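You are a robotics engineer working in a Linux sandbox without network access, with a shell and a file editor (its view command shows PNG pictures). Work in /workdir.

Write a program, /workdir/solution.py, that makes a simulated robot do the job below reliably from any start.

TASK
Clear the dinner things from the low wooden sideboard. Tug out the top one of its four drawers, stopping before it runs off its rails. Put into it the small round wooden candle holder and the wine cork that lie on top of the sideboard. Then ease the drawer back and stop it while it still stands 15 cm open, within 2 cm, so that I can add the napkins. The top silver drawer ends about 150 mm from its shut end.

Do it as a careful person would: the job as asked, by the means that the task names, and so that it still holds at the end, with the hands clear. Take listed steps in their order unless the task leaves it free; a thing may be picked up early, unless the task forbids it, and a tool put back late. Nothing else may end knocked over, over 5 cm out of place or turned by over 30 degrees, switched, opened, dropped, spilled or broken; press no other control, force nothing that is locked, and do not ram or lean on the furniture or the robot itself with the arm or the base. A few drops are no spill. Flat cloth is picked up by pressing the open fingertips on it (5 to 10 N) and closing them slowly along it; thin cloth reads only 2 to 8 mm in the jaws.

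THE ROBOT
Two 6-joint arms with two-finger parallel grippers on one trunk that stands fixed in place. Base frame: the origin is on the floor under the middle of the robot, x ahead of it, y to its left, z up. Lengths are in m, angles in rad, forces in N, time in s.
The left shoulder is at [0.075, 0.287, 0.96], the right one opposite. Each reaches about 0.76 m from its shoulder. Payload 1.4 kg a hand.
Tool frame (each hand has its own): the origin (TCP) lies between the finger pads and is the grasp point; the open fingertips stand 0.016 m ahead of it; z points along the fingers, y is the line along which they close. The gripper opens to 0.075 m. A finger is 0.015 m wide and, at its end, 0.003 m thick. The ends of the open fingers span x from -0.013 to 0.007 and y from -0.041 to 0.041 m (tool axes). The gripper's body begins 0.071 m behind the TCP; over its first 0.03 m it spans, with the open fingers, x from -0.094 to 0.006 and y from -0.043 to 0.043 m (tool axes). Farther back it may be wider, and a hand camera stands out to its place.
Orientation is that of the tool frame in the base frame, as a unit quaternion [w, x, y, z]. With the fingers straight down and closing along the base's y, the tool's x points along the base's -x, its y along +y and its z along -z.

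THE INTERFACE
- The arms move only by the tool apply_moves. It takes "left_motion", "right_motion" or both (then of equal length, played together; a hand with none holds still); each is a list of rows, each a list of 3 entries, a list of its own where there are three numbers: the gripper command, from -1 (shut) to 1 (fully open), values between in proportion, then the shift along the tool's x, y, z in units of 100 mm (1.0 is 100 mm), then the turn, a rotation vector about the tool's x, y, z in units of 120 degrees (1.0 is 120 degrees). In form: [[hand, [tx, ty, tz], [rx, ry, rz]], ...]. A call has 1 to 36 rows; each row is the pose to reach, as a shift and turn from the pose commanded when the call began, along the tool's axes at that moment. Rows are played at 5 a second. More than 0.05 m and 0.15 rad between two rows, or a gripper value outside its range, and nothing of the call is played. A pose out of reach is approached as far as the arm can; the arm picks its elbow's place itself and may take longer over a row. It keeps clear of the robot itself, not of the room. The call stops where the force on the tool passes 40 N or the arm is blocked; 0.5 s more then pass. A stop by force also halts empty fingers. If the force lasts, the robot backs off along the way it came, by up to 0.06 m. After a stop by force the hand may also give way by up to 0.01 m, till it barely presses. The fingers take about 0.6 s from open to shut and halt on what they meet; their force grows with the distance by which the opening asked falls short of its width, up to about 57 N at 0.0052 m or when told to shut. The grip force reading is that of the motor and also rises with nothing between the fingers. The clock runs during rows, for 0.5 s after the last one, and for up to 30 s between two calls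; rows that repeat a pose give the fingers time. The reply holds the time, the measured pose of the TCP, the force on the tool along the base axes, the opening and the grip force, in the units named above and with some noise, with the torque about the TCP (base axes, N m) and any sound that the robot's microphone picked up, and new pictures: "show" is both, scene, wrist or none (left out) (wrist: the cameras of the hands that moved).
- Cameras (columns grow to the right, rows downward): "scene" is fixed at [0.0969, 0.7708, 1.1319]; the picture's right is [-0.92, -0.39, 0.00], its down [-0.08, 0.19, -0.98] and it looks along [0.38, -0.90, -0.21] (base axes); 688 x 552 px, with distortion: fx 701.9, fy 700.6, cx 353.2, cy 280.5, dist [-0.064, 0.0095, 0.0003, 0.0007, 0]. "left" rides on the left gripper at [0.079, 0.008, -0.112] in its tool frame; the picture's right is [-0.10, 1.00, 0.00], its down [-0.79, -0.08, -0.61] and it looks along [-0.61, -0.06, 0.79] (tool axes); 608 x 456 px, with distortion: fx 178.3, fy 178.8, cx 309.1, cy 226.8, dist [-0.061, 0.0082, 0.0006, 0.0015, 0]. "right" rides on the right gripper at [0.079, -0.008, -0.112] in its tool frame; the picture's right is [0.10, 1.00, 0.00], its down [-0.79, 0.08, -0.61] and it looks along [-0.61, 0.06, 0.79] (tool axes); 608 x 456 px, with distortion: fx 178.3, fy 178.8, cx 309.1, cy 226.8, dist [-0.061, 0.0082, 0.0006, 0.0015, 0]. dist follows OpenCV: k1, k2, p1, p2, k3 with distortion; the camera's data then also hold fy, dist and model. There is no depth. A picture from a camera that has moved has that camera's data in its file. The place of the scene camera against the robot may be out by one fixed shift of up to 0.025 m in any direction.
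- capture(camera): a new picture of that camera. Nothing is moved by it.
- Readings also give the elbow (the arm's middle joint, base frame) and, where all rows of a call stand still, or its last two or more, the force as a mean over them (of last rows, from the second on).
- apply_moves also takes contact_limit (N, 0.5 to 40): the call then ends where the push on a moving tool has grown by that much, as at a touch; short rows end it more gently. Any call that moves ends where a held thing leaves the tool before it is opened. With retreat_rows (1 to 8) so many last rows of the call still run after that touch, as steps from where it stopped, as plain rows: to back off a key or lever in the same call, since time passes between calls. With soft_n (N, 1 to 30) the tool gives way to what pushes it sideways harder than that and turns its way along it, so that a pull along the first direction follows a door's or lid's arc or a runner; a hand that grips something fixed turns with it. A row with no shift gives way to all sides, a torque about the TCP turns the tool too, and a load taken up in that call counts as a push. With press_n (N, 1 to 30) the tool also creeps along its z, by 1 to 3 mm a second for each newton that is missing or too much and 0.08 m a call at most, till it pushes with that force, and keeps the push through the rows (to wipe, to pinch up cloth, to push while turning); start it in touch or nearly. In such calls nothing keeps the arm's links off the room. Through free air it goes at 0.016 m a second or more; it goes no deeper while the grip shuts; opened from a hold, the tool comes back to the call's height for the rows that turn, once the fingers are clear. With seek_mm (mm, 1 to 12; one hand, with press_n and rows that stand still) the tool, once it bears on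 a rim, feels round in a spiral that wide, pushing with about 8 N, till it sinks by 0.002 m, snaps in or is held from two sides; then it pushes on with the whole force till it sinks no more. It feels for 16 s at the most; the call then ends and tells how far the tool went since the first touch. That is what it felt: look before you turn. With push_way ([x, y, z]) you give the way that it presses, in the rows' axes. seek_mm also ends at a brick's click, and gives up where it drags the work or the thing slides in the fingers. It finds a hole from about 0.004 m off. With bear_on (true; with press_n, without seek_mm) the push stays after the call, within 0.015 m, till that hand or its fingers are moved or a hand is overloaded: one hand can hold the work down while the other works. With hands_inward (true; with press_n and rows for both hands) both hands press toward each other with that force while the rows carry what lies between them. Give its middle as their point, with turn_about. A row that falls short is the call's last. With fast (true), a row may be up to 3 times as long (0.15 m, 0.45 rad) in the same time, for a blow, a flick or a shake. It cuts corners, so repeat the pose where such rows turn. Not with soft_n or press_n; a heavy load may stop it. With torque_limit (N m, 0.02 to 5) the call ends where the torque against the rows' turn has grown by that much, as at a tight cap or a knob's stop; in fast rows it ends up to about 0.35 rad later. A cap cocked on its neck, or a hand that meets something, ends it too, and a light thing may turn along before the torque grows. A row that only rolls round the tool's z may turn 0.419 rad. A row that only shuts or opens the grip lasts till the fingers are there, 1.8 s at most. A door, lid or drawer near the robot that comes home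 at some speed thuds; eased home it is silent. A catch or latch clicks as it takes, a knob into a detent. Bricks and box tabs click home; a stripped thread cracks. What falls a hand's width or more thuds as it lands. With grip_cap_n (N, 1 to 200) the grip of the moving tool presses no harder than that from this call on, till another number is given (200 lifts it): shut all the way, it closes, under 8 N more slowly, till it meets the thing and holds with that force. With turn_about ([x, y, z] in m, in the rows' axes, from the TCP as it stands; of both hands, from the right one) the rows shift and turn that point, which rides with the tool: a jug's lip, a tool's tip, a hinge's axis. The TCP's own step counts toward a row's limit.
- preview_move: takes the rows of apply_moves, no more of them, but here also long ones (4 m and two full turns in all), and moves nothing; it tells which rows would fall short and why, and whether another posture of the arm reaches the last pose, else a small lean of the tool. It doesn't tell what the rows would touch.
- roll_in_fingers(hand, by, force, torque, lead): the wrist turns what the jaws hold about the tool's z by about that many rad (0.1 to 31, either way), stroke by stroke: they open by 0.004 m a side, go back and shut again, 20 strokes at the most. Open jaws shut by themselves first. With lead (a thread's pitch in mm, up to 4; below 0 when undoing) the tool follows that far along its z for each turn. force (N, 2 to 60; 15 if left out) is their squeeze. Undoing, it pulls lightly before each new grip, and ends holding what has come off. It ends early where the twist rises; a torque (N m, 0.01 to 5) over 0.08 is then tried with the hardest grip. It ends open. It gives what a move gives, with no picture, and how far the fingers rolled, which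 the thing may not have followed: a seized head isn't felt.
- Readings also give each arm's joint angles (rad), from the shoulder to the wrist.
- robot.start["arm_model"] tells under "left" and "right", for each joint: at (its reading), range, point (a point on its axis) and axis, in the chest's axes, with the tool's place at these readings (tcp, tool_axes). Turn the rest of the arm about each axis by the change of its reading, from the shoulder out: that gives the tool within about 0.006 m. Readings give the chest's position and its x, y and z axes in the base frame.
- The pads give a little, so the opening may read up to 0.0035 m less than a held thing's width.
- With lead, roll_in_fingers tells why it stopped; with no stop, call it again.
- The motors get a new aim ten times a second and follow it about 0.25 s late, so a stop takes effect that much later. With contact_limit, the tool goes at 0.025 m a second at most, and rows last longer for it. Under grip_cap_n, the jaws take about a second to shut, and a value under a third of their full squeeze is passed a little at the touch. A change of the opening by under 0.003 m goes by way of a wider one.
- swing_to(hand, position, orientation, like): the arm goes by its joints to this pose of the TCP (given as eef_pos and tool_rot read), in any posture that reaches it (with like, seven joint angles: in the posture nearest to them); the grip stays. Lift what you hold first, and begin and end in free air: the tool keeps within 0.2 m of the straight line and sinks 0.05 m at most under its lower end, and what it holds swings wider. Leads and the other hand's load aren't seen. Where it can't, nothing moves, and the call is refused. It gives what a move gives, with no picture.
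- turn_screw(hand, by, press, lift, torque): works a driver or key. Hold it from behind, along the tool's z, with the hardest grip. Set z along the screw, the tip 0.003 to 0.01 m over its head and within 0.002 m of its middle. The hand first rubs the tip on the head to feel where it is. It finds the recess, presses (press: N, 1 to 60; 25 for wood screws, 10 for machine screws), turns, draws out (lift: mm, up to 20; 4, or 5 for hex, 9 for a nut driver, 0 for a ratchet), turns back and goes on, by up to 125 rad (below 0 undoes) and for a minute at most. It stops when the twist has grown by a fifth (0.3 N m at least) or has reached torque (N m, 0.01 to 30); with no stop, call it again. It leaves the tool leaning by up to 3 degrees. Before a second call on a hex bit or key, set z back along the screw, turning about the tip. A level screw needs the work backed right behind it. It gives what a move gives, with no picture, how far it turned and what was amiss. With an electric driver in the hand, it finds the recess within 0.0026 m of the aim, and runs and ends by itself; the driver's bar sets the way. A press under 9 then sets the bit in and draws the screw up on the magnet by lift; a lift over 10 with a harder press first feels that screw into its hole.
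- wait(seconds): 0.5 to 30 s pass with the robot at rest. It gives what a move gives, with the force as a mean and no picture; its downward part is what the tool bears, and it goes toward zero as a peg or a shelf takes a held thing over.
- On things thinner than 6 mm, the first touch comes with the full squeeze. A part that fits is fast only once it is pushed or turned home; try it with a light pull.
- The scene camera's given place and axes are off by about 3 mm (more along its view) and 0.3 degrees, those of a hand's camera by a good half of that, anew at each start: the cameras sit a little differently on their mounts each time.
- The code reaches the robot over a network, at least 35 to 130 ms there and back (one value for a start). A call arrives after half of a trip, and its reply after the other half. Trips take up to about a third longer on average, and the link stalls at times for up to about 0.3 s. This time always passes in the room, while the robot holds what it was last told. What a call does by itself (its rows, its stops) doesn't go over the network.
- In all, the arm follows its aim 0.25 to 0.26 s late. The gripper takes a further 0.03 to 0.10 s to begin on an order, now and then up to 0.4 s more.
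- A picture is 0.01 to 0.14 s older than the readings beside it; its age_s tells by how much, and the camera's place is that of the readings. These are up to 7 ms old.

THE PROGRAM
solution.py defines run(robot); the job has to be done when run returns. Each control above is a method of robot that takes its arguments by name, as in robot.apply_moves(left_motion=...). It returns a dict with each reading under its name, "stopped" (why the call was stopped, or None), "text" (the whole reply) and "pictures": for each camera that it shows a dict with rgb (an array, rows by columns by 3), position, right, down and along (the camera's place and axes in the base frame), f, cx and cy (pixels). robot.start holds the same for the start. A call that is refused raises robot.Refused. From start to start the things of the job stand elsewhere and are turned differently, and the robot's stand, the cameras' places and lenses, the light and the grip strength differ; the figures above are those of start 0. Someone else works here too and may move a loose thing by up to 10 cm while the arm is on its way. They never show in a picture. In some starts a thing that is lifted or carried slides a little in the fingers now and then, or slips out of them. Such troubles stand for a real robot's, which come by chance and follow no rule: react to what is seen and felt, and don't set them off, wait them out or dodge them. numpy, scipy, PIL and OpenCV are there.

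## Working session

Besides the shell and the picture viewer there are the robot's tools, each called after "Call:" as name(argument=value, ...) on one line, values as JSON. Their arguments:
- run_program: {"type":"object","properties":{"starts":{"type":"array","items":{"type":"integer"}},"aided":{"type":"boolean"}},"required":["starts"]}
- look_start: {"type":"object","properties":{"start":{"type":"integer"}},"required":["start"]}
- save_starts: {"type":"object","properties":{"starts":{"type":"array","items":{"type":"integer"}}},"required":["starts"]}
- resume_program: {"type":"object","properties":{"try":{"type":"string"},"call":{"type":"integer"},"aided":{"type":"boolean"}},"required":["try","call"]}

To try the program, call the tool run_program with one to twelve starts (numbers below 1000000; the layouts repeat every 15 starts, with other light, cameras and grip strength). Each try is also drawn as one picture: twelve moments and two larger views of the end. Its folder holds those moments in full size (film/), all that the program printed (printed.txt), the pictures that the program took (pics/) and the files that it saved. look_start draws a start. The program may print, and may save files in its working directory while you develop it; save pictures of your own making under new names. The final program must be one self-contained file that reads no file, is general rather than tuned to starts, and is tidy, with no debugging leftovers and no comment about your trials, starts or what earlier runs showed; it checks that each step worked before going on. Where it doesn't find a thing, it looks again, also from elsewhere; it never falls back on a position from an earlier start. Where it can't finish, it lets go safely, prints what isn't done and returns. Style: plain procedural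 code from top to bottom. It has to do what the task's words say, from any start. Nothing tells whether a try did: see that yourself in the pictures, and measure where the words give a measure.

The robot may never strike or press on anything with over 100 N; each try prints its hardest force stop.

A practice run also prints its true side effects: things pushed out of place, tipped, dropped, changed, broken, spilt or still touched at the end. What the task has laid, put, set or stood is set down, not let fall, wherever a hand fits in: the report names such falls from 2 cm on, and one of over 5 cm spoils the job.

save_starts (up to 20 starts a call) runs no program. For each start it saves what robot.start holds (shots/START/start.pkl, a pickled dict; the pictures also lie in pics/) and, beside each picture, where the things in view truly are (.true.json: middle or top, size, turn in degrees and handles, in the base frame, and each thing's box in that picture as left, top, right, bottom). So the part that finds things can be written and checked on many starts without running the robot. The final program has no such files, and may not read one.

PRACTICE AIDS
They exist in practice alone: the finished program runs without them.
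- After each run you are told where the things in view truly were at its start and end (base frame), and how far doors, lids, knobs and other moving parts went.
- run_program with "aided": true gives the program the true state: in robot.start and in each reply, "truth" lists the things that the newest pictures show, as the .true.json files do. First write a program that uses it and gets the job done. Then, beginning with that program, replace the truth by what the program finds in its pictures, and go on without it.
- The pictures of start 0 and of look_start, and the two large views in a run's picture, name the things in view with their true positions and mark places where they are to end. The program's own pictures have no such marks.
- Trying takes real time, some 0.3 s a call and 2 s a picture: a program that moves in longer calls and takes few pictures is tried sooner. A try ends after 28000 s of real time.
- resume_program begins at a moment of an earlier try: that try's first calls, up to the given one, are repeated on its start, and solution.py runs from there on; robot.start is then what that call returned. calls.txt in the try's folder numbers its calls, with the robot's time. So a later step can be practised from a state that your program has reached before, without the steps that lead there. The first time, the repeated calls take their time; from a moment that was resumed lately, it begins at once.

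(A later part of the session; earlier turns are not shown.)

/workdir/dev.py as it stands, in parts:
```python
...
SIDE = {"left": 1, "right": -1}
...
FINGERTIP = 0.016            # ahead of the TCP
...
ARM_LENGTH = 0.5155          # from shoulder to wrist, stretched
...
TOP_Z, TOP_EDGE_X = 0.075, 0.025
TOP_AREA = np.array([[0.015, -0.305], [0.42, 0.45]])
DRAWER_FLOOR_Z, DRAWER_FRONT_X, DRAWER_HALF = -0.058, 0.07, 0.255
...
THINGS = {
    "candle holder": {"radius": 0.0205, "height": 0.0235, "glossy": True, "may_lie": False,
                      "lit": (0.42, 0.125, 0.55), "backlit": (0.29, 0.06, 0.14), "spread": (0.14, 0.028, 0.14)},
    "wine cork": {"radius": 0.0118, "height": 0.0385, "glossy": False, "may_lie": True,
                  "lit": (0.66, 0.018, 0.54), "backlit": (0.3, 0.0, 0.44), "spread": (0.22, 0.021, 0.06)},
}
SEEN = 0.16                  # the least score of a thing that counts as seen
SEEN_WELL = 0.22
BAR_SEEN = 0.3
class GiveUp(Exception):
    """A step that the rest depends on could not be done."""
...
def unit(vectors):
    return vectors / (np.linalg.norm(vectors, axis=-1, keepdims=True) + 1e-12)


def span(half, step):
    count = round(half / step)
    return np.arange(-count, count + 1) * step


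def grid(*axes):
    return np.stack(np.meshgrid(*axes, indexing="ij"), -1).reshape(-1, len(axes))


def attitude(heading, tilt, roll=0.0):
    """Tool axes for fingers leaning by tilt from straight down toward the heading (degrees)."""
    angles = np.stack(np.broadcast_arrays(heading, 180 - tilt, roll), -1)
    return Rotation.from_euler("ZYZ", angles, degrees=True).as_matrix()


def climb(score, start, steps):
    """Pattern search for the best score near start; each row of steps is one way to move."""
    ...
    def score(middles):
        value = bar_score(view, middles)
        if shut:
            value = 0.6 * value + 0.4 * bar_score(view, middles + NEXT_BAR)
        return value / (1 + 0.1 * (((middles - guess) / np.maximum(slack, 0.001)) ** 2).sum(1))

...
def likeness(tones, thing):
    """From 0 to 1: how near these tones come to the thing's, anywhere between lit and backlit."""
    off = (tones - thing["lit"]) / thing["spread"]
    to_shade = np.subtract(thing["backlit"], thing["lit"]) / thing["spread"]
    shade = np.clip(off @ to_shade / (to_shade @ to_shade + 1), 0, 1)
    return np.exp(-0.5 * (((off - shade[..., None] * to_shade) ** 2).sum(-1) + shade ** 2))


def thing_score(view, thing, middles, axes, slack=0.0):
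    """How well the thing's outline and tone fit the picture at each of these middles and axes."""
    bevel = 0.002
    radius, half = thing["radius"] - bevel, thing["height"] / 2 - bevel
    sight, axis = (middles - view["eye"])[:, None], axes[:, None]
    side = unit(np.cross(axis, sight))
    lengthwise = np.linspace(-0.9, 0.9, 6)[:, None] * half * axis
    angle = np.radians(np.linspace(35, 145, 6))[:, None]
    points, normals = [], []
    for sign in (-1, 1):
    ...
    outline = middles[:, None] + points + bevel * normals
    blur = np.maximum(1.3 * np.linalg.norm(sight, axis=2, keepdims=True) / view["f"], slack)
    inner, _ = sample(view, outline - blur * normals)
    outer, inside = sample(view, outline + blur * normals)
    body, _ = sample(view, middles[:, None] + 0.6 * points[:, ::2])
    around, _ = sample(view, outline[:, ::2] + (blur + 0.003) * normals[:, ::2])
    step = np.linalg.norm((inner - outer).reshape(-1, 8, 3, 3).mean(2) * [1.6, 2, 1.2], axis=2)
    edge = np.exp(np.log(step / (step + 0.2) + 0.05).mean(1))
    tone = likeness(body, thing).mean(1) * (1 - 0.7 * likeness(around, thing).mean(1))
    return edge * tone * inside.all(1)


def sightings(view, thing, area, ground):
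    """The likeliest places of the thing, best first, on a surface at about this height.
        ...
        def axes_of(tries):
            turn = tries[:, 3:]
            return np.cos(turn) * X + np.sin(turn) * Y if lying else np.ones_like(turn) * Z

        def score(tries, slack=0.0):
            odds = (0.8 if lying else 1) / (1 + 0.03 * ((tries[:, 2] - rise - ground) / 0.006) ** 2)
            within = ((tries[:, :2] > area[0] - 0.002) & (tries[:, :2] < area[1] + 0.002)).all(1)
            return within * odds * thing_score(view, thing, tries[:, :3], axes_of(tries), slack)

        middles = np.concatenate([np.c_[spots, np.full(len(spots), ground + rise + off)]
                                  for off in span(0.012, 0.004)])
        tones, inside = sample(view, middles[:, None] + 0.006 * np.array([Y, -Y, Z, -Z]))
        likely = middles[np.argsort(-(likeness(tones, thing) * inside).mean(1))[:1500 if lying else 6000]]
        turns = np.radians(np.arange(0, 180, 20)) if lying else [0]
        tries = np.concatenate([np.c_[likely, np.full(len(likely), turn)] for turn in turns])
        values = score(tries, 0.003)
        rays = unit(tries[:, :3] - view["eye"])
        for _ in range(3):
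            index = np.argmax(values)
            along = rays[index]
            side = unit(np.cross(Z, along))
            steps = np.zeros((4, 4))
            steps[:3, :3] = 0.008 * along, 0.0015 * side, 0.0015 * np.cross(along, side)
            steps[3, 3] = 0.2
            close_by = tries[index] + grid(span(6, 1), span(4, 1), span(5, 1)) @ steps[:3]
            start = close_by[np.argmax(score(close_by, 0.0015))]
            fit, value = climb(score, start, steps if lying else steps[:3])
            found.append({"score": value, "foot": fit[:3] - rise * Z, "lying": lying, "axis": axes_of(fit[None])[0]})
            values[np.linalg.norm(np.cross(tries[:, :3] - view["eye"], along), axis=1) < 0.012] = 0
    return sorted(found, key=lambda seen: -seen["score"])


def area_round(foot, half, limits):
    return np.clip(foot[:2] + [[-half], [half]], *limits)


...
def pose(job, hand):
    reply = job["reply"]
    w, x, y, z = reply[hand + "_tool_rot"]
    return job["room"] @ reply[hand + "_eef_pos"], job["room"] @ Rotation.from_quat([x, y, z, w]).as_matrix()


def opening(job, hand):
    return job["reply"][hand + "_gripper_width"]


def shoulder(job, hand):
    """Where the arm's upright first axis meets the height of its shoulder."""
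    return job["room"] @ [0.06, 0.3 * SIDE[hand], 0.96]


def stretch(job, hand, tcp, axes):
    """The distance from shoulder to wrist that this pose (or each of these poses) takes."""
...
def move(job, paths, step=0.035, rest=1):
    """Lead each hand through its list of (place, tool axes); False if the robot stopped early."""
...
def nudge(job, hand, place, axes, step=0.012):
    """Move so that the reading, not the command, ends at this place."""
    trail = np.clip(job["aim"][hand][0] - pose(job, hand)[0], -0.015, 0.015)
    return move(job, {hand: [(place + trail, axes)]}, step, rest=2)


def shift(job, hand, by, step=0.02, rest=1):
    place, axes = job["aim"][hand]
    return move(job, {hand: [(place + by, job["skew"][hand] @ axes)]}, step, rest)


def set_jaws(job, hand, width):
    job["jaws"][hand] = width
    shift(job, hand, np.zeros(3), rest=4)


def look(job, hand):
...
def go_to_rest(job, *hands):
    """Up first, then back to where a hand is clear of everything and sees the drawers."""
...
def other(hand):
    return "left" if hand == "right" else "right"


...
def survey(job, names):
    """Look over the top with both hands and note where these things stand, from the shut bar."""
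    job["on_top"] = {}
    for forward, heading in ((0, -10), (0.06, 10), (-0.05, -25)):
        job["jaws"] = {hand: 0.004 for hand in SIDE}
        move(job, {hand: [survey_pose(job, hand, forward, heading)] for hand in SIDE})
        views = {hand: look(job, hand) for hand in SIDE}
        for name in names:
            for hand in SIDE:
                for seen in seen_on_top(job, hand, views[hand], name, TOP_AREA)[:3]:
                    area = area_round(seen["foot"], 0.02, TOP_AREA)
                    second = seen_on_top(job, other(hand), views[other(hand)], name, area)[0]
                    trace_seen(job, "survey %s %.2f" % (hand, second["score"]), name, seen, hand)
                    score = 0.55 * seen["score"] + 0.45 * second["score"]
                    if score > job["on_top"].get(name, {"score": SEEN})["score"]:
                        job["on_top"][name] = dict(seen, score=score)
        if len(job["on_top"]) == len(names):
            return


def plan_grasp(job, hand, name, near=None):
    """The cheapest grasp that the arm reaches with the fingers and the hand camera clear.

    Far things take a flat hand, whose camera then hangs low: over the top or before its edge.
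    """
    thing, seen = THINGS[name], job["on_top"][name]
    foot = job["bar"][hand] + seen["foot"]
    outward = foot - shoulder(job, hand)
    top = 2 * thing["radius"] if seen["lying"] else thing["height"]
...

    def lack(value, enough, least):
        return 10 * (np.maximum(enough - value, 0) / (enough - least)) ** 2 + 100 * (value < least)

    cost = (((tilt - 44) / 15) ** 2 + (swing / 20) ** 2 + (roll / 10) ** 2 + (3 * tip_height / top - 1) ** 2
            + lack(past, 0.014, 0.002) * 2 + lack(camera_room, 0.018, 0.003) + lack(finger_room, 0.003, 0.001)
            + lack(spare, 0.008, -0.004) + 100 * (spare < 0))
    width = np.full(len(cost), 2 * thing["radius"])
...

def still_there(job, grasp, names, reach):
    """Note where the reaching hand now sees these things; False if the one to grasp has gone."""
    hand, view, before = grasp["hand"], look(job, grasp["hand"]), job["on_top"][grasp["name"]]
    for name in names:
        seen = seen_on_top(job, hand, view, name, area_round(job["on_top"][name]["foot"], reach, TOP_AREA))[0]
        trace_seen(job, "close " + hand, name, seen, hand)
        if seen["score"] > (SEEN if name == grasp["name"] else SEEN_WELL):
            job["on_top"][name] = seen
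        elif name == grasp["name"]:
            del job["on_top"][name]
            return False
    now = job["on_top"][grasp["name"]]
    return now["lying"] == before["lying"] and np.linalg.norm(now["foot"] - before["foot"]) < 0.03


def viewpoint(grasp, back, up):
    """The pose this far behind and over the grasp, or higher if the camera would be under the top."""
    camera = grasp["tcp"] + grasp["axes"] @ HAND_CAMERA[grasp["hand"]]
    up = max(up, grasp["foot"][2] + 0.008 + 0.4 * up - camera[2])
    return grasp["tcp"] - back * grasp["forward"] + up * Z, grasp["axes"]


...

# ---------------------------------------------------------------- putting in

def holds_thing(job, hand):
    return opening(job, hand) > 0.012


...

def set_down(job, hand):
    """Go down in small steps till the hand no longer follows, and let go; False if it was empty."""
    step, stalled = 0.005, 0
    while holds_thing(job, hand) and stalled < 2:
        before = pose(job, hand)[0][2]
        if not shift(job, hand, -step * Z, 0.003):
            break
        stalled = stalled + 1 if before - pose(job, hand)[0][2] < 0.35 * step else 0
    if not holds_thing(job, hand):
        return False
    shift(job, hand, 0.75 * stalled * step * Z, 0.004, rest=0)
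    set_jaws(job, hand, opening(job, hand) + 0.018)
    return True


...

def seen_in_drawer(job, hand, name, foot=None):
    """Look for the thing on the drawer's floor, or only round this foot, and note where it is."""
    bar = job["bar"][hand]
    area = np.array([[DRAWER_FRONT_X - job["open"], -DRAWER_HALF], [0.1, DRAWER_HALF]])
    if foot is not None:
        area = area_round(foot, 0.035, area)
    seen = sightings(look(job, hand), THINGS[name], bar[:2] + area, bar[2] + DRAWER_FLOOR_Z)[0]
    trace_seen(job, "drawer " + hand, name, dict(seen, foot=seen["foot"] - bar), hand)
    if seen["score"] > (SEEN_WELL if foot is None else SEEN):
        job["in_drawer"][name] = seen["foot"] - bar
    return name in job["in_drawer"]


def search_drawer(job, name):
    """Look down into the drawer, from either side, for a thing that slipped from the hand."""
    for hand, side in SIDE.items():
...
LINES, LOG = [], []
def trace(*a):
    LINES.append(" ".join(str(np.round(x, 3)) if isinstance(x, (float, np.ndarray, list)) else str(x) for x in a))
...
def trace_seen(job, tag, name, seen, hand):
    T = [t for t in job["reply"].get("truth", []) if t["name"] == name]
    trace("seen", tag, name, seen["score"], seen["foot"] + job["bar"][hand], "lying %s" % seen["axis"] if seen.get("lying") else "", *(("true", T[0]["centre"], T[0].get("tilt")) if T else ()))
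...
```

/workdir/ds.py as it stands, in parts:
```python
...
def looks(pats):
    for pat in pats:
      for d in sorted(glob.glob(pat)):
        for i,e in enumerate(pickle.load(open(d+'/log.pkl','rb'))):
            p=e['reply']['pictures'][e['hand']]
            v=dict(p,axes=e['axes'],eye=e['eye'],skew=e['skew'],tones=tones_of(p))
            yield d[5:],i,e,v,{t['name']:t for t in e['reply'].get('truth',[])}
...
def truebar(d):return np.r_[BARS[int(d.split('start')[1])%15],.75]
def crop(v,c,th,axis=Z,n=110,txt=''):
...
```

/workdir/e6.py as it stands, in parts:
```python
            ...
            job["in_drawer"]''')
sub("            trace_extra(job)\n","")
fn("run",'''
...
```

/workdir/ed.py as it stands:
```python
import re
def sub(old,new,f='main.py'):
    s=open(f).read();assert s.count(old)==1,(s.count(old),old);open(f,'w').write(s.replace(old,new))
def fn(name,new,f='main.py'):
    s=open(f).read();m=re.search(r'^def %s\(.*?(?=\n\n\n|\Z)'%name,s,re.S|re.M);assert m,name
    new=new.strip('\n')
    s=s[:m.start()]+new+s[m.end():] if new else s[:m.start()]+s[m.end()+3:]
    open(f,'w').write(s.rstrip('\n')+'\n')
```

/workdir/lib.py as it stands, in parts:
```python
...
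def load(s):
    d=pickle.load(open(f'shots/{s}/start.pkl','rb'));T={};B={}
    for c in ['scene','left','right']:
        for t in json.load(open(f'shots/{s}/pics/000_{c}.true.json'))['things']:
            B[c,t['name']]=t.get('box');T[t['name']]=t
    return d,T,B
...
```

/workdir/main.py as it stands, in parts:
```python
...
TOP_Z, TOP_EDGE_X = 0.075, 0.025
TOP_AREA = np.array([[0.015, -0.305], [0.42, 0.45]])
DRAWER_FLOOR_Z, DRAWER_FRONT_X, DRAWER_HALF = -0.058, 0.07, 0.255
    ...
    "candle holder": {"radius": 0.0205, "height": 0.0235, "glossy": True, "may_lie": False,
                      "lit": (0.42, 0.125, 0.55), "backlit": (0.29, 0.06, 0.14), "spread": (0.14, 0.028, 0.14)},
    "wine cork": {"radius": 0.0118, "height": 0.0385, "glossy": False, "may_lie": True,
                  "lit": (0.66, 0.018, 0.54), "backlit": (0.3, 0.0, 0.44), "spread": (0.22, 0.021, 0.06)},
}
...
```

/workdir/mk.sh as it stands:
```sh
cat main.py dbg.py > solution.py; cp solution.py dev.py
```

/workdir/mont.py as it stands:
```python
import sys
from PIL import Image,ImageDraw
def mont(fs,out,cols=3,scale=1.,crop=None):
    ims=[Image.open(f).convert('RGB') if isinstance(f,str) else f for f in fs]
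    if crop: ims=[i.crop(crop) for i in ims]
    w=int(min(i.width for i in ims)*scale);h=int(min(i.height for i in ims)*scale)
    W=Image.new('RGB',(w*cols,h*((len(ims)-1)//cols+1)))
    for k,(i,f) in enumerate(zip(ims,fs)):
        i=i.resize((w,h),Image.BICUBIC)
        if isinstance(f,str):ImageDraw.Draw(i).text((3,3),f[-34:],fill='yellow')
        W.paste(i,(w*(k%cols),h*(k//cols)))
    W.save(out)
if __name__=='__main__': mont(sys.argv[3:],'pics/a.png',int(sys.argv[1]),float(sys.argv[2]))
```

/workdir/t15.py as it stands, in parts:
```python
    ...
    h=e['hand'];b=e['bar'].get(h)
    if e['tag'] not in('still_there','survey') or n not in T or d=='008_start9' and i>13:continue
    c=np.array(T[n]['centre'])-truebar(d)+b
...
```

```bash
cd /workdir && cat > e8.py <<'E'
from ed import *
sub('''def thing_score(view, thing, middles, axes, slack=0.0):
    """How well the thing's outline and tone fit the picture at each of these middles and axes."""''',
'''def thing_scores(view, thing, middles, axes, slack=0.0):
    """How well the thing fits the picture at each of these middles and axes, in two scores.

    The first goes mostly by its outline and places it; the second, by its tone too, tells it apart.
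    """''')
sub('''    tone = likeness(body, thing).mean(1) * (1 - 0.7 * likeness(around, thing).mean(1))
    return edge * tone * inside.all(1)
''','''    tone, apart = likeness(body, thing).mean(1), 1 - 0.7 * likeness(around, thing).mean(1)
    return inside.all(1) * edge * np.array([np.sqrt(tone), tone * apart])
''')
sub("def score(tries, slack=0.0):\n            odds","def scores(tries, slack=0.0):\n            odds")
sub("within * odds * thing_score(","within * odds * thing_scores(")
sub("values = score(tries, 0.003)","values = scores(tries, 0.003)[1]")
sub('''            start = close_by[np.argmax(score(close_by, 0.0015))]
            fit, value = climb(score, start, steps if lying else steps[:3])
            found.append({"score": value, "foot": fit[:3] - rise * Z, "lying": lying, "axis": axes_of(fit[None])[0]})
''','''            start = close_by[np.argmax(scores(close_by, 0.0015)[0])]
            fit, _ = climb(lambda fits: scores(fits)[0], start, steps if lying else steps[:3])
            found.append({"score": scores(fit[None])[1, 0], "foot": fit[:3] - rise * Z,
                          "lying": lying, "axis": axes_of(fit[None])[0]})
''')
E
python3 e8.py; sh mk.sh
cat > t10.py <<'E'
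from ds import *
import inspect,sys,time
src=inspect.getsource(thing_scores).split('    step = ')[0].replace('def thing_scores','def feats')+'    return inner,outer,body,around\n'
exec(src)
out=[]
for d,i,e,v,T in looks(sys.argv[2:]):
    if e['tag'] not in('survey','still_there','seen_in_drawer','trace_extra'):continue
    if d=='008_start9' and 12<i:continue
    h=e['hand'];b=e['bar'][h];low=e['tag'] in('seen_in_drawer','trace_extra');g=b[2]+(DRAWER_FLOOR_Z if low else TOP_Z);tcp=e['room']@e['reply'][h+'_eef_pos']
    for n,th in THINGS.items():
        c=np.array(T[n]['centre'])-truebar(d)+b if n in T else None
        whole=np.array([[DRAWER_FRONT_X-e["open"],-DRAWER_HALF],[0.1,DRAWER_HALF]]) if low else TOP_AREA
        area=whole if e['tag'] in('survey','trace_extra') else area_round(tcp-b,.07 if low else .15,whole)
        S=[];ys=np.linspace(area[0,1],area[1,1],3)
        for k in range(2):S+=sightings(v,th,b[:2]+np.array([[area[0,0],ys[k]],[area[1,0],ys[k+1]]]),g)
        if c is not None and (c[2]<.78)==low and (e['tag'] in('survey','trace_extra') or np.linalg.norm((c-tcp)[:2])<(.04 if low else .07)):
            S.append(dict(sightings(v,th,c[:2]+[[-.02],[.02]],g)[0],true=1))
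        for s in S:
            m=s['foot']+Z*(th['radius'] if s['lying'] else th['height']/2)
            off=np.linalg.norm(np.cross(c-v['eye'],unit(m-v['eye']))) if c is not None else 1
            lab=1 if s.get('true') else 0 if off>.035 else -1
            if s['score']>.02:out.append(dict(d=d,i=i,n=n,h=h,tag=e['tag'],lab=lab,s=s,m=m,rel=s['foot']-b,err=None if c is None else m-c,F=[x[0] for x in feats(v,th,m[None],s['axis'][None])]))
pickle.dump(out,open(sys.argv[1],'wb'))
E
export OMP_NUM_THREADS=1 OPENBLAS_NUM_THREADS=1; time (python3 t10.py f1.pkl 'runs/007*' 'runs/009*' & python3 t10.py f2.pkl 'runs/008*'; wait)
cat > t12.py <<'E'
import pickle,numpy as np,sys
from scipy.optimize import minimize
np.set_printoptions(precision=3,suppress=True,linewidth=200)
A=sum([pickle.load(open(f,'rb')) for f in sys.argv[1:]],[])
from dev import THINGS,likeness
for n,th in THINGS.items():
    B=[a for a in A if a['n']==n and a['lab']>=0];y=np.array([a['lab'] for a in B])==1
    inner,outer,body,around=[np.array([a['F'][k] for a in B],float) for k in range(4)]
    tag=np.array([a['tag'] for a in B]);s0=np.array([a['s']['score'] for a in B])
    def tone(p):
        t=dict(lit=p[:3],backlit=p[3:6],spread=p[6:9]);return likeness(body,t).mean(1)*(1-.7*likeness(around,t).mean(1))
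    p0=np.r_[th['lit'],th['backlit'],th['spread']];sg=np.r_[.04,.008,.04,.04,.008,.04,.03,.003,.02];t0=tone(p0)
    sc=lambda p:s0*tone(p)/t0+1e-9
    w=np.where(tag=='trace_extra',np.where(y,0,.3),1)
    def loss(z):
        s=np.log(sc(p0+sg*z[:-1]))-z[-1]
        return (w*np.logaddexp(0,np.where(y,-8,8)*s)*np.where(y,2,.5)).sum()+.5*(z[:-1]**2).sum()
    r=minimize(loss,np.r_[np.zeros(9),np.log(.17)],bounds=[(-1.9,2.5)]*9+[(-4,0)]);p=p0+sg*r.x[:-1];t=np.exp(r.x[-1])
    for q in(p0,p):
      s=sc(q);print(n,q,t.round(3))
      for nm in sorted(set(tag)):m=tag==nm;print('  ',nm,'true',np.sort(s[y&m])[:5].round(2),np.median(s[y&m]).round(2),'false',np.sort(s[~y&m])[::-1][:6].round(2))
    print('  lying trues',[(a['d'],a['i'],a['tag']) for a in B if a['lab']==1 and a['s']['lying'] and a['tag']!='trace_extra'])
E
python3 t12.py f1.pkl f2.pkl
```

```text
candle holder [0.42  0.125 0.55  0.29  0.06  0.14  0.14  0.028 0.14 ] 0.147
   seen_in_drawer true [0.1  0.13 0.14 0.14 0.14] 0.17 false [0.16 0.16 0.16 0.15 0.15 0.15]
   still_there true [0.14 0.18 0.19 0.19 0.21] 0.32 false [0.15 0.13 0.13 0.13 0.13 0.13]
   survey true [0.16 0.18 0.18 0.18 0.19] 0.24 false [0.33 0.3  0.29 0.28 0.27 0.26]
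   trace_extra true [0.2  0.29 0.31 0.33 0.34] 0.42 false [0.23 0.22 0.21 0.21 0.21 0.21]
candle holder [0.397 0.133 0.613 0.214 0.046 0.064 0.097 0.027 0.137] 0.147
   seen_in_drawer true [0.12 0.13 0.14 0.15 0.17] 0.24 false [0.12 0.12 0.12 0.12 0.11 0.11]
   still_there true [0.15 0.2  0.2  0.2  0.21] 0.31 false [0.11 0.11 0.1  0.09 0.09 0.09]
   survey true [0.11 0.14 0.15 0.15 0.17] 0.23 false [0.2  0.2  0.2  0.19 0.19 0.18]
   trace_extra true [0.12 0.17 0.18 0.19 0.22] 0.34 false [0.18 0.18 0.16 0.14 0.14 0.13]
  lying trues []
wine cork [0.66  0.018 0.54  0.3   0.    0.44  0.22  0.021 0.06 ] 0.184
   seen_in_drawer true [0.24 0.3  0.3  0.31 0.34] 0.48 false [0.11 0.09 0.09 0.09 0.09 0.08]
   still_there true [0.26 0.32 0.33 0.33 0.34] 0.44 false [0.18 0.17 0.16 0.15 0.15 0.15]
   survey true [0.2  0.2  0.21 0.22 0.24] 0.31 false [0.17 0.17 0.15 0.15 0.15 0.15]
   trace_extra true [0.04 0.11 0.11 0.19 0.24] 0.38 false [0.21 0.19 0.19 0.19 0.18 0.18]
wine cork [ 0.693  0.016  0.563  0.297 -0.004  0.438  0.222  0.02   0.058] 0.184
   seen_in_drawer true [0.26 0.29 0.3  0.31 0.34] 0.51 false [0.09 0.08 0.08 0.07 0.07 0.07]
   still_there true [0.27 0.31 0.31 0.33 0.33] 0.43 false [0.18 0.17 0.15 0.15 0.14 0.14]
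   survey true [0.21 0.22 0.22 0.24 0.27] 0.32 false [0.15 0.14 0.14 0.13 0.13 0.13]
   trace_extra true [0.03 0.09 0.1  0.17 0.26] 0.43 false [0.19 0.18 0.16 0.16 0.15 0.15]
  lying trues [('009_start9', 5, 'survey'), ('008_start5', 14, 'seen_in_drawer'), ('008_start6', 5, 'survey'), ('008_start8', 5, 'survey')]
real	2m28.071s
user	4m1.484s
sys	0m12.313s
```

```bash
cd /workdir && cat > t16.py <<'E'
from ds import *
from mont import mont
import sys
A=sum([pickle.load(open(f,'rb')) for f in('f1.pkl','f2.pkl')],[]);n=sys.argv[1];th=THINGS[n];ims=[];C={}
def show(B):
    for a in B[:14]:
        if a['d'] not in C:C[a['d']]=pickle.load(open('runs/'+a['d']+'/log.pkl','rb'))
        e=C[a['d']][a['i']];v=dict(e['reply']['pictures'][e['hand']],axes=e['axes'],eye=e['eye']);d=a['d']
        ims.append(crop(v,a['m'],th,a['s']['axis'],n=130,txt=f"{d[2]}_{d[9:]}:{a['i']}{a['h'][0]} {a['s']['score']:.2f}\n"+' '.join('%.2f'%x for x in a['rel'][:2])))
for tag in('survey','seen_in_drawer'):
  for lab in(0,1):show(sorted([a for a in A if a['n']==n and a['tag']==tag and a['lab']==lab],key=lambda a:a['s']['score']*(1 if lab else -1)))
mont(ims,'pics/a.png',14)
E
python3 t16.py 'candle holder'
```

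```text
(no output)
```

View /workdir/pics/a.png

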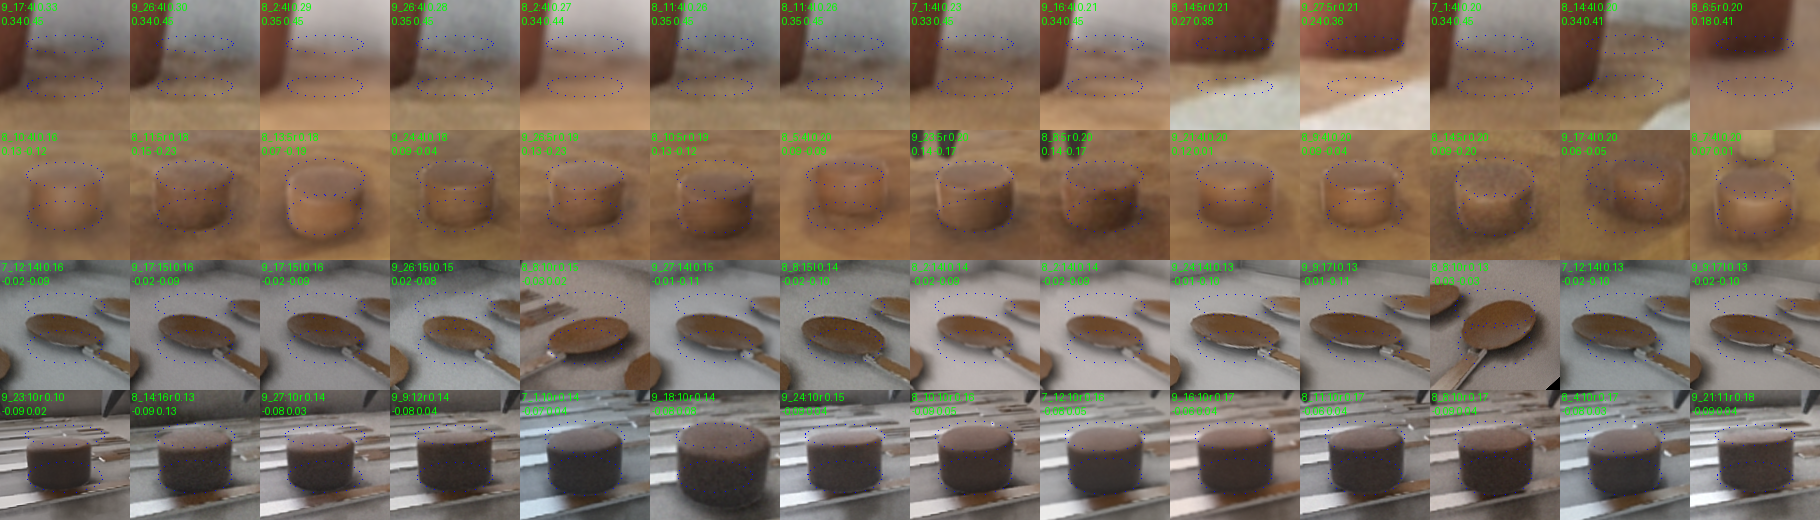

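```bash
cd /workdir && sed -i "s/if a\['n'\]==n and a\['lab'\]>=0\]/if a['n']==n and a['lab']>=0 and a['rel'][1]<.325 and a['rel'][0]<.385]/; s/w=np.where(tag=='trace_extra',/w=np.where((tag=='trace_extra')|(tag=='seen_in_drawer'),/" t12.py && python3 - <<'E'
from ed import *
sub("[0.42, 0.45]])","[0.38, 0.32]])")
sub('''"lit": (0.42, 0.125, 0.55), "backlit": (0.29, 0.06, 0.14), "spread": (0.14, 0.028, 0.14)}''','''"lit": (0.41, 0.127, 0.58), "backlit": (0.25, 0.05, 0.11), "spread": (0.13, 0.028, 0.14)}''')
sub('''"lit": (0.66, 0.018, 0.54)''','''"lit": (0.68, 0.017, 0.555)''')
E
python3 - <<'E'
s=open('/workdir/t12.py').read()
s=s.replace("for q in(p0,p):","for q in(p,np.r_[.41,.127,.58,.25,.05,.11,.13,.028,.14] if n[0]=='c' else np.r_[.68,.017,.555,.3,0,.44,.22,.021,.06]):")
open('/workdir/t12.py','w').write(s)
E
python3 t12.py f1.pkl f2.pkl
```

```text
candle holder [0.418 0.133 0.577 0.253 0.077 0.113 0.137 0.025 0.147] 0.149
   seen_in_drawer true [0.06 0.07 0.08 0.08 0.08] 0.11 false [0.1  0.09 0.09 0.09 0.08 0.08]
   still_there true [0.15 0.19 0.2  0.21 0.22] 0.32 false [0.12 0.12 0.11 0.11 0.1  0.1 ]
   survey true [0.16 0.19 0.19 0.19 0.19] 0.25 false [0.17 0.17 0.17 0.17 0.16 0.15]
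   trace_extra true [0.14 0.28 0.32 0.34 0.35] 0.46 false [0.15 0.14 0.14 0.13 0.13 0.12]
candle holder [0.41  0.127 0.58  0.25  0.05  0.11  0.13  0.028 0.14 ] 0.149
   seen_in_drawer true [0.12 0.14 0.15 0.15 0.17] 0.23 false [0.17 0.16 0.16 0.15 0.15 0.15]
   still_there true [0.16 0.19 0.19 0.2  0.21] 0.33 false [0.14 0.13 0.13 0.12 0.12 0.12]
   survey true [0.17 0.18 0.18 0.18 0.18] 0.24 false [0.2  0.2  0.19 0.19 0.18 0.18]
   trace_extra true [0.18 0.25 0.27 0.28 0.28] 0.39 false [0.22 0.22 0.22 0.21 0.2  0.18]
  lying trues []
wine cork [ 0.692  0.016  0.564  0.301 -0.002  0.449  0.222  0.02   0.056] 0.187
   seen_in_drawer true [0.23 0.27 0.28 0.29 0.32] 0.51 false [0.09 0.08 0.08 0.07 0.07 0.07]
   still_there true [0.28 0.3  0.31 0.32 0.33] 0.43 false [0.18 0.17 0.15 0.15 0.14 0.14]
   survey true [0.22 0.22 0.23 0.24 0.27] 0.33 false [0.15 0.14 0.14 0.14 0.14 0.14]
   trace_extra true [0.02 0.09 0.1  0.17 0.26] 0.43 false [0.19 0.18 0.16 0.16 0.16 0.15]
wine cork [0.68  0.017 0.555 0.3   0.    0.44  0.22  0.021 0.06 ] 0.187
   seen_in_drawer true [0.24 0.3  0.3  0.31 0.34] 0.51 false [0.1  0.09 0.08 0.08 0.08 0.08]
   still_there true [0.28 0.33 0.35 0.35 0.36] 0.44 false [0.18 0.18 0.16 0.16 0.15 0.15]
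   survey true [0.22 0.22 0.23 0.24 0.27] 0.33 false [0.15 0.15 0.15 0.14 0.14 0.14]
   trace_extra true [0.03 0.1  0.1  0.18 0.26] 0.44 false [0.2  0.2  0.18 0.18 0.17 0.17]
  lying trues [('009_start9', 5, 'survey'), ('008_start5', 14, 'seen_in_drawer'), ('008_start6', 5, 'survey'), ('008_start8', 5, 'survey')]
```

```bash
cd /workdir && cat > e9.py <<'E'
from ed import *
sub('''"may_lie": False,
                      "lit": (0.41, 0.127, 0.58), "backlit": (0.25, 0.05, 0.11), "spread": (0.13, 0.028, 0.14)}''','''"may_lie": False, "faintest": 0.135,
                      "lit": (0.42, 0.131, 0.575), "backlit": (0.25, 0.07, 0.12), "spread": (0.137, 0.026, 0.147)}''')
sub('''"may_lie": True,''','''"may_lie": True, "faintest": 0.185,''')
sub("SEEN = 0.16 ","SEEN = 1.0  ")
sub("SEEN_WELL = 0.22","SEEN_WELL = 1.35")
sub("tone * apart])",'tone * apart / thing["faintest"]])')
sub("(0.8 if lying else 1)","(0.75 if lying else 1)")
sub('''score = 0.55 * seen["score"] + 0.45 * second["score"]''','''score = seen["score"] ** 0.55 * second["score"] ** 0.45''')
fn("seen_in_drawer",'''
def seen_in_drawer(job, hand, name, foot=None):
    """Look for the thing on the drawer's floor, or only round this foot, and note where it is."""
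    bar, thing, view = job["bar"][hand], THINGS[name], look(job, hand)
    area = np.array([[DRAWER_FRONT_X - job["open"], -DRAWER_HALF], [0.1, DRAWER_HALF]])
    guises, enough = [thing], SEEN_WELL
    if foot is not None:
        area, guises, enough = area_round(foot, 0.035, area), [thing, dict(thing, lit=thing["backlit"])], SEEN
    seen = max((sightings(view, guise, bar[:2] + area, bar[2] + DRAWER_FLOOR_Z)[0] for guise in guises),
               key=lambda sighting: sighting["score"])
    trace_seen(job, "drawer " + hand, name, dict(seen, foot=seen["foot"] - bar), hand)
    if seen["score"] > enough:
        job["in_drawer"][name] = seen["foot"] - bar
    return name in job["in_drawer"]
''')
sub('''def set_jaws(job''','''def feel_down(job, hand):
    """Go down in small steps till the hand no longer follows; how far the aim went on after that."""
    step, stalled = 0.005, 0
    for _ in range(50):
        before = pose(job, hand)[0][2]
        if not shift(job, hand, -step * Z, 0.003):
            return 0.0
        stalled = stalled + 1 if before - pose(job, hand)[0][2] < 0.35 * step else 0
        if stalled == 2:
            break
    return stalled * step


def set_jaws(job''')
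fn("set_down",'''
def set_down(job, hand):
    """Lower what the hand holds till it stands, and let go; False if the hand was empty."""
    pressed = feel_down(job, hand) if holds_thing(job, hand) else 0
    if not holds_thing(job, hand):
        return False
    shift(job, hand, 0.75 * pressed * Z, 0.004, rest=0)
    set_jaws(job, hand, opening(job, hand) + 0.018)
    return True
''')
sub('''

# ---------------------------------------------------------------- putting in''','''

def plan_touch(job, hand, name):
    """The pose with the shut fingertips on top of the thing, rolled so the camera is off to a side."""
    thing, seen = THINGS[name], job["on_top"][name]
    foot = job["bar"][hand] + seen["foot"]
    outward = foot - shoulder(job, hand)
    swing, tilt, roll, past = grid(span(20, 5), np.arange(56, 71, 2), [-90, 90], [-0.6, -0.3, 0, 0.3]).T
    axes = attitude(np.degrees(np.arctan2(outward[1], outward[0])) + swing, tilt, roll)
    forward = unit(outward * (X + Y))
    top = 2 * thing["radius"] if seen["lying"] else thing["height"]
    tcp = foot + top * Z + past[:, None] * thing["radius"] * forward - FINGERTIP * axes[:, :, 2]
    spare = ARM_LENGTH - stretch(job, hand, tcp, axes)
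    cost = ((tilt - 56) / 8) ** 2 + lack(past, 0.3, -0.7) + lack(spare, 0.008, -0.004)
    best = np.argmin(cost)
    trace("touch", hand, name, "cost %.1f swing %d tilt %d roll %d past %.1f spare %.3f" % tuple(a[best] for a in (cost, swing, tilt, roll, past, spare)))
    return {"cost": cost[best], "hand": hand, "name": name, "tcp": tcp[best], "axes": axes[best],
            "forward": forward, "foot": foot}


def draw_nearer(job, touch):
    """Press lightly on a thing that stands too far off for a grasp and slide it toward the arm."""
    hand, name = touch["hand"], touch["name"]
    go_to_rest(job, other(hand))
    job["jaws"][hand] = 0.002
    if move(job, {hand: [viewpoint(touch, 0.1, 0.1), viewpoint(touch, 0.01, 0.035)]}, 0.03):
        if still_there(job, touch, [name], 0.13):
            touch = plan_touch(job, hand, name)
            if nudge(job, hand, *viewpoint(touch, 0, 0.012)) and feel_down(job, hand):
                shift(job, hand, -0.07 * touch["forward"], 0.006)
            shift(job, hand, 0.05 * Z, 0.015)
            still_there(job, touch, [name], 0.13)
    shift(job, hand, 0.06 * Z - 0.04 * touch["forward"], 0.025)


# ---------------------------------------------------------------- putting in''')
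sub('''
    def lack(value, enough, least):
        return 10 * (np.maximum(enough - value, 0) / (enough - least)) ** 2 + 100 * (value < least)

''','''
''')
sub('''def plan_grasp(''','''def lack(value, enough, least):
    """A cost that grows from 0 to 10 as the value sinks from enough to least, and then bars it."""
    return 10 * (np.maximum(enough - value, 0) / (enough - least)) ** 2 + 100 * (value < least)


def plan_grasp(''')
E
python3 e9.py; cat > x1.py <<'E'


def clear_the_top(job):
    name = "candle holder"
    draw_nearer(job, min((plan_touch(job, hand, name) for hand in SIDE), key=lambda p: p["cost"] + 200 * (p["hand"] == "right") * (plan_touch(job, "left", name)["cost"] < 100)))
    raise GiveUp("test")
def open_drawer(job):
    pass
E
sh mk.sh; cat x1.py >> solution.py; python3 - <<'E'
from dev import *
for x in np.arange(.76,.86,.01):
    bar=np.array([.46,0,.75]);n='candle holder';job=dict(room=np.eye(3),skew={'left':np.eye(3)},bar={'left':bar},on_top={n:dict(foot=np.array([x,.3,.825])-bar,lying=False)})
    plan_touch(job,'left',n);print(round(x-.06,2),LINES[-1])
import lib
for s in range(15):
    c=np.array(lib.load(s)[1]['candle holder']['centre']);print(s,np.hypot(*(c[:2]-[.06,.3])).round(3),end='; ')
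E
```

```text
0.7 touch left candle holder cost 0.0 swing -20 tilt 56 roll 90 past 0.3 spare 0.045
0.71 touch left candle holder cost 0.0 swing -20 tilt 56 roll 90 past 0.3 spare 0.035
0.72 touch left candle holder cost 0.0 swing -20 tilt 56 roll 90 past 0.3 spare 0.025
0.73 touch left candle holder cost 0.0 swing -20 tilt 56 roll 90 past 0.3 spare 0.015
0.74 touch left candle holder cost 0.1 swing -20 tilt 58 roll 90 past 0.3 spare 0.011
0.75 touch left candle holder cost 0.4 swing -15 tilt 60 roll 90 past 0.3 spare 0.007
0.76 touch left candle holder cost 1.5 swing -15 tilt 62 roll 90 past 0.0 spare 0.007
0.77 touch left candle holder cost 3.0 swing -15 tilt 66 roll 90 past 0.0 spare 0.005
0.78 touch left candle holder cost 6.6 swing -15 tilt 68 roll 90 past -0.3 spare 0.005
0.79 touch left candle holder cost 12.5 swing -15 tilt 70 roll 90 past -0.6 spare 0.004
0 0.82; 1 0.777; 2 0.712; 3 0.808; 4 0.763; 5 0.795; 6 0.721; 7 0.674; 8 0.802; 9 0.731; 10 0.729; 11 0.725; 12 0.757; 13 0.785; 14 0.811; 
```

```bash
cd /workdir && ls && cat mk.sh fin.sh ed.py dbg.py x1.py && wc -l main.py
```

```text
a1.py
a2.py
a3.py
a4.py
a5.py
a6.py
a7.py
a8.py
base.py
dbg.py
dev.py
ds.py
e1.py
e2.py
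e3.py
e4.py
e5.py
e6.py
e7.py
e8.py
e9.py
ed.py
f1.pkl
f2.pkl
fin.sh
kin.py
lib.py
lk.py
main.py
main_v1.py
man.py
mk.sh
mont.py
mv.py
o1
o2
ov.py
pics
pos.pkl
rm.py
rp.py
runs
see.py
shots
sm.py
solution.py
start0
t1.py
t10.py
t11.py
t12.py
t13.py
t14.py
t15.py
t16.py
t2.py
t3.py
t4.py
t5.py
t6.py
t7.py
t8.py
t9.py
x1.py
cat main.py dbg.py > solution.py; cp solution.py dev.py
grep -v "^ *trace[a-z_]*(" main.py > solution.py
import re
def sub(old,new,f='main.py'):
    s=open(f).read();assert s.count(old)==1,(s.count(old),old);open(f,'w').write(s.replace(old,new))
def fn(name,new,f='main.py'):
    s=open(f).read();m=re.search(r'^def %s\(.*?(?=\n\n\n|\Z)'%name,s,re.S|re.M);assert m,name
    new=new.strip('\n')
    s=s[:m.start()]+new+s[m.end():] if new else s[:m.start()]+s[m.end()+3:]
    open(f,'w').write(s.rstrip('\n')+'\n')


import pickle, traceback, time
np.set_printoptions(precision=3, suppress=True, linewidth=200)
LINES, LOG = [], []
def trace(*a):
    LINES.append(" ".join(str(np.round(x, 3)) if isinstance(x, (float, np.ndarray, list)) else str(x) for x in a))
def trace_move(job, hand):
    r = job["reply"]
    extra = [l for l in r["text"].split("\n") if not l.startswith(("t:", "left_", "right_", "chest")) and "joints allow" not in l]
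    trace("  ", r["t"], hand[0], pose(job, hand)[0], "lag", ((pose(job, hand)[0] - job["aim"][hand][0]) * 1000).round().astype(int), "F", r[hand + "_contact_force"], "w", r[hand + "_gripper_width"], "!!" if r["stopped"] or any(extra) else "", r["stopped"] or "", *extra)
def trace_look(job, hand, view):
    tag = traceback.extract_stack()[-3].name
    r = job["reply"]
    LOG.append(dict(tag=tag, hand=hand, reply={k: v for k, v in r.items()}, room=job["room"], bar=dict(job.get("bar", {})), open=job["open"], skew=view["skew"], eye=view["eye"], axes=view["axes"]))
    trace("look", len(LOG) - 1, tag, hand, Rotation.from_matrix(view["skew"]).as_rotvec(degrees=True).round(1))
def trace_seen(job, tag, name, seen, hand):
    T = [t for t in job["reply"].get("truth", []) if t["name"] == name]
    trace("seen", tag, name, seen["score"], seen["foot"] + job["bar"][hand], "lying %s" % seen["axis"] if seen.get("lying") else "", *(("true", T[0]["centre"], T[0].get("tilt")) if T else ()))
_run = run
def run(robot):
    LINES.clear(); LOG.clear()
    try:
        _run(robot)
    finally:
        open("log.txt", "w").write("\n".join(LINES) + "\n")
        pickle.dump(LOG, open("log.pkl", "wb"))


def clear_the_top(job):
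    name = "candle holder"
    draw_nearer(job, min((plan_touch(job, hand, name) for hand in SIDE), key=lambda p: p["cost"] + 200 * (p["hand"] == "right") * (plan_touch(job, "left", name)["cost"] < 100)))
    raise GiveUp("test")
def open_drawer(job):
    pass
908 main.py
```

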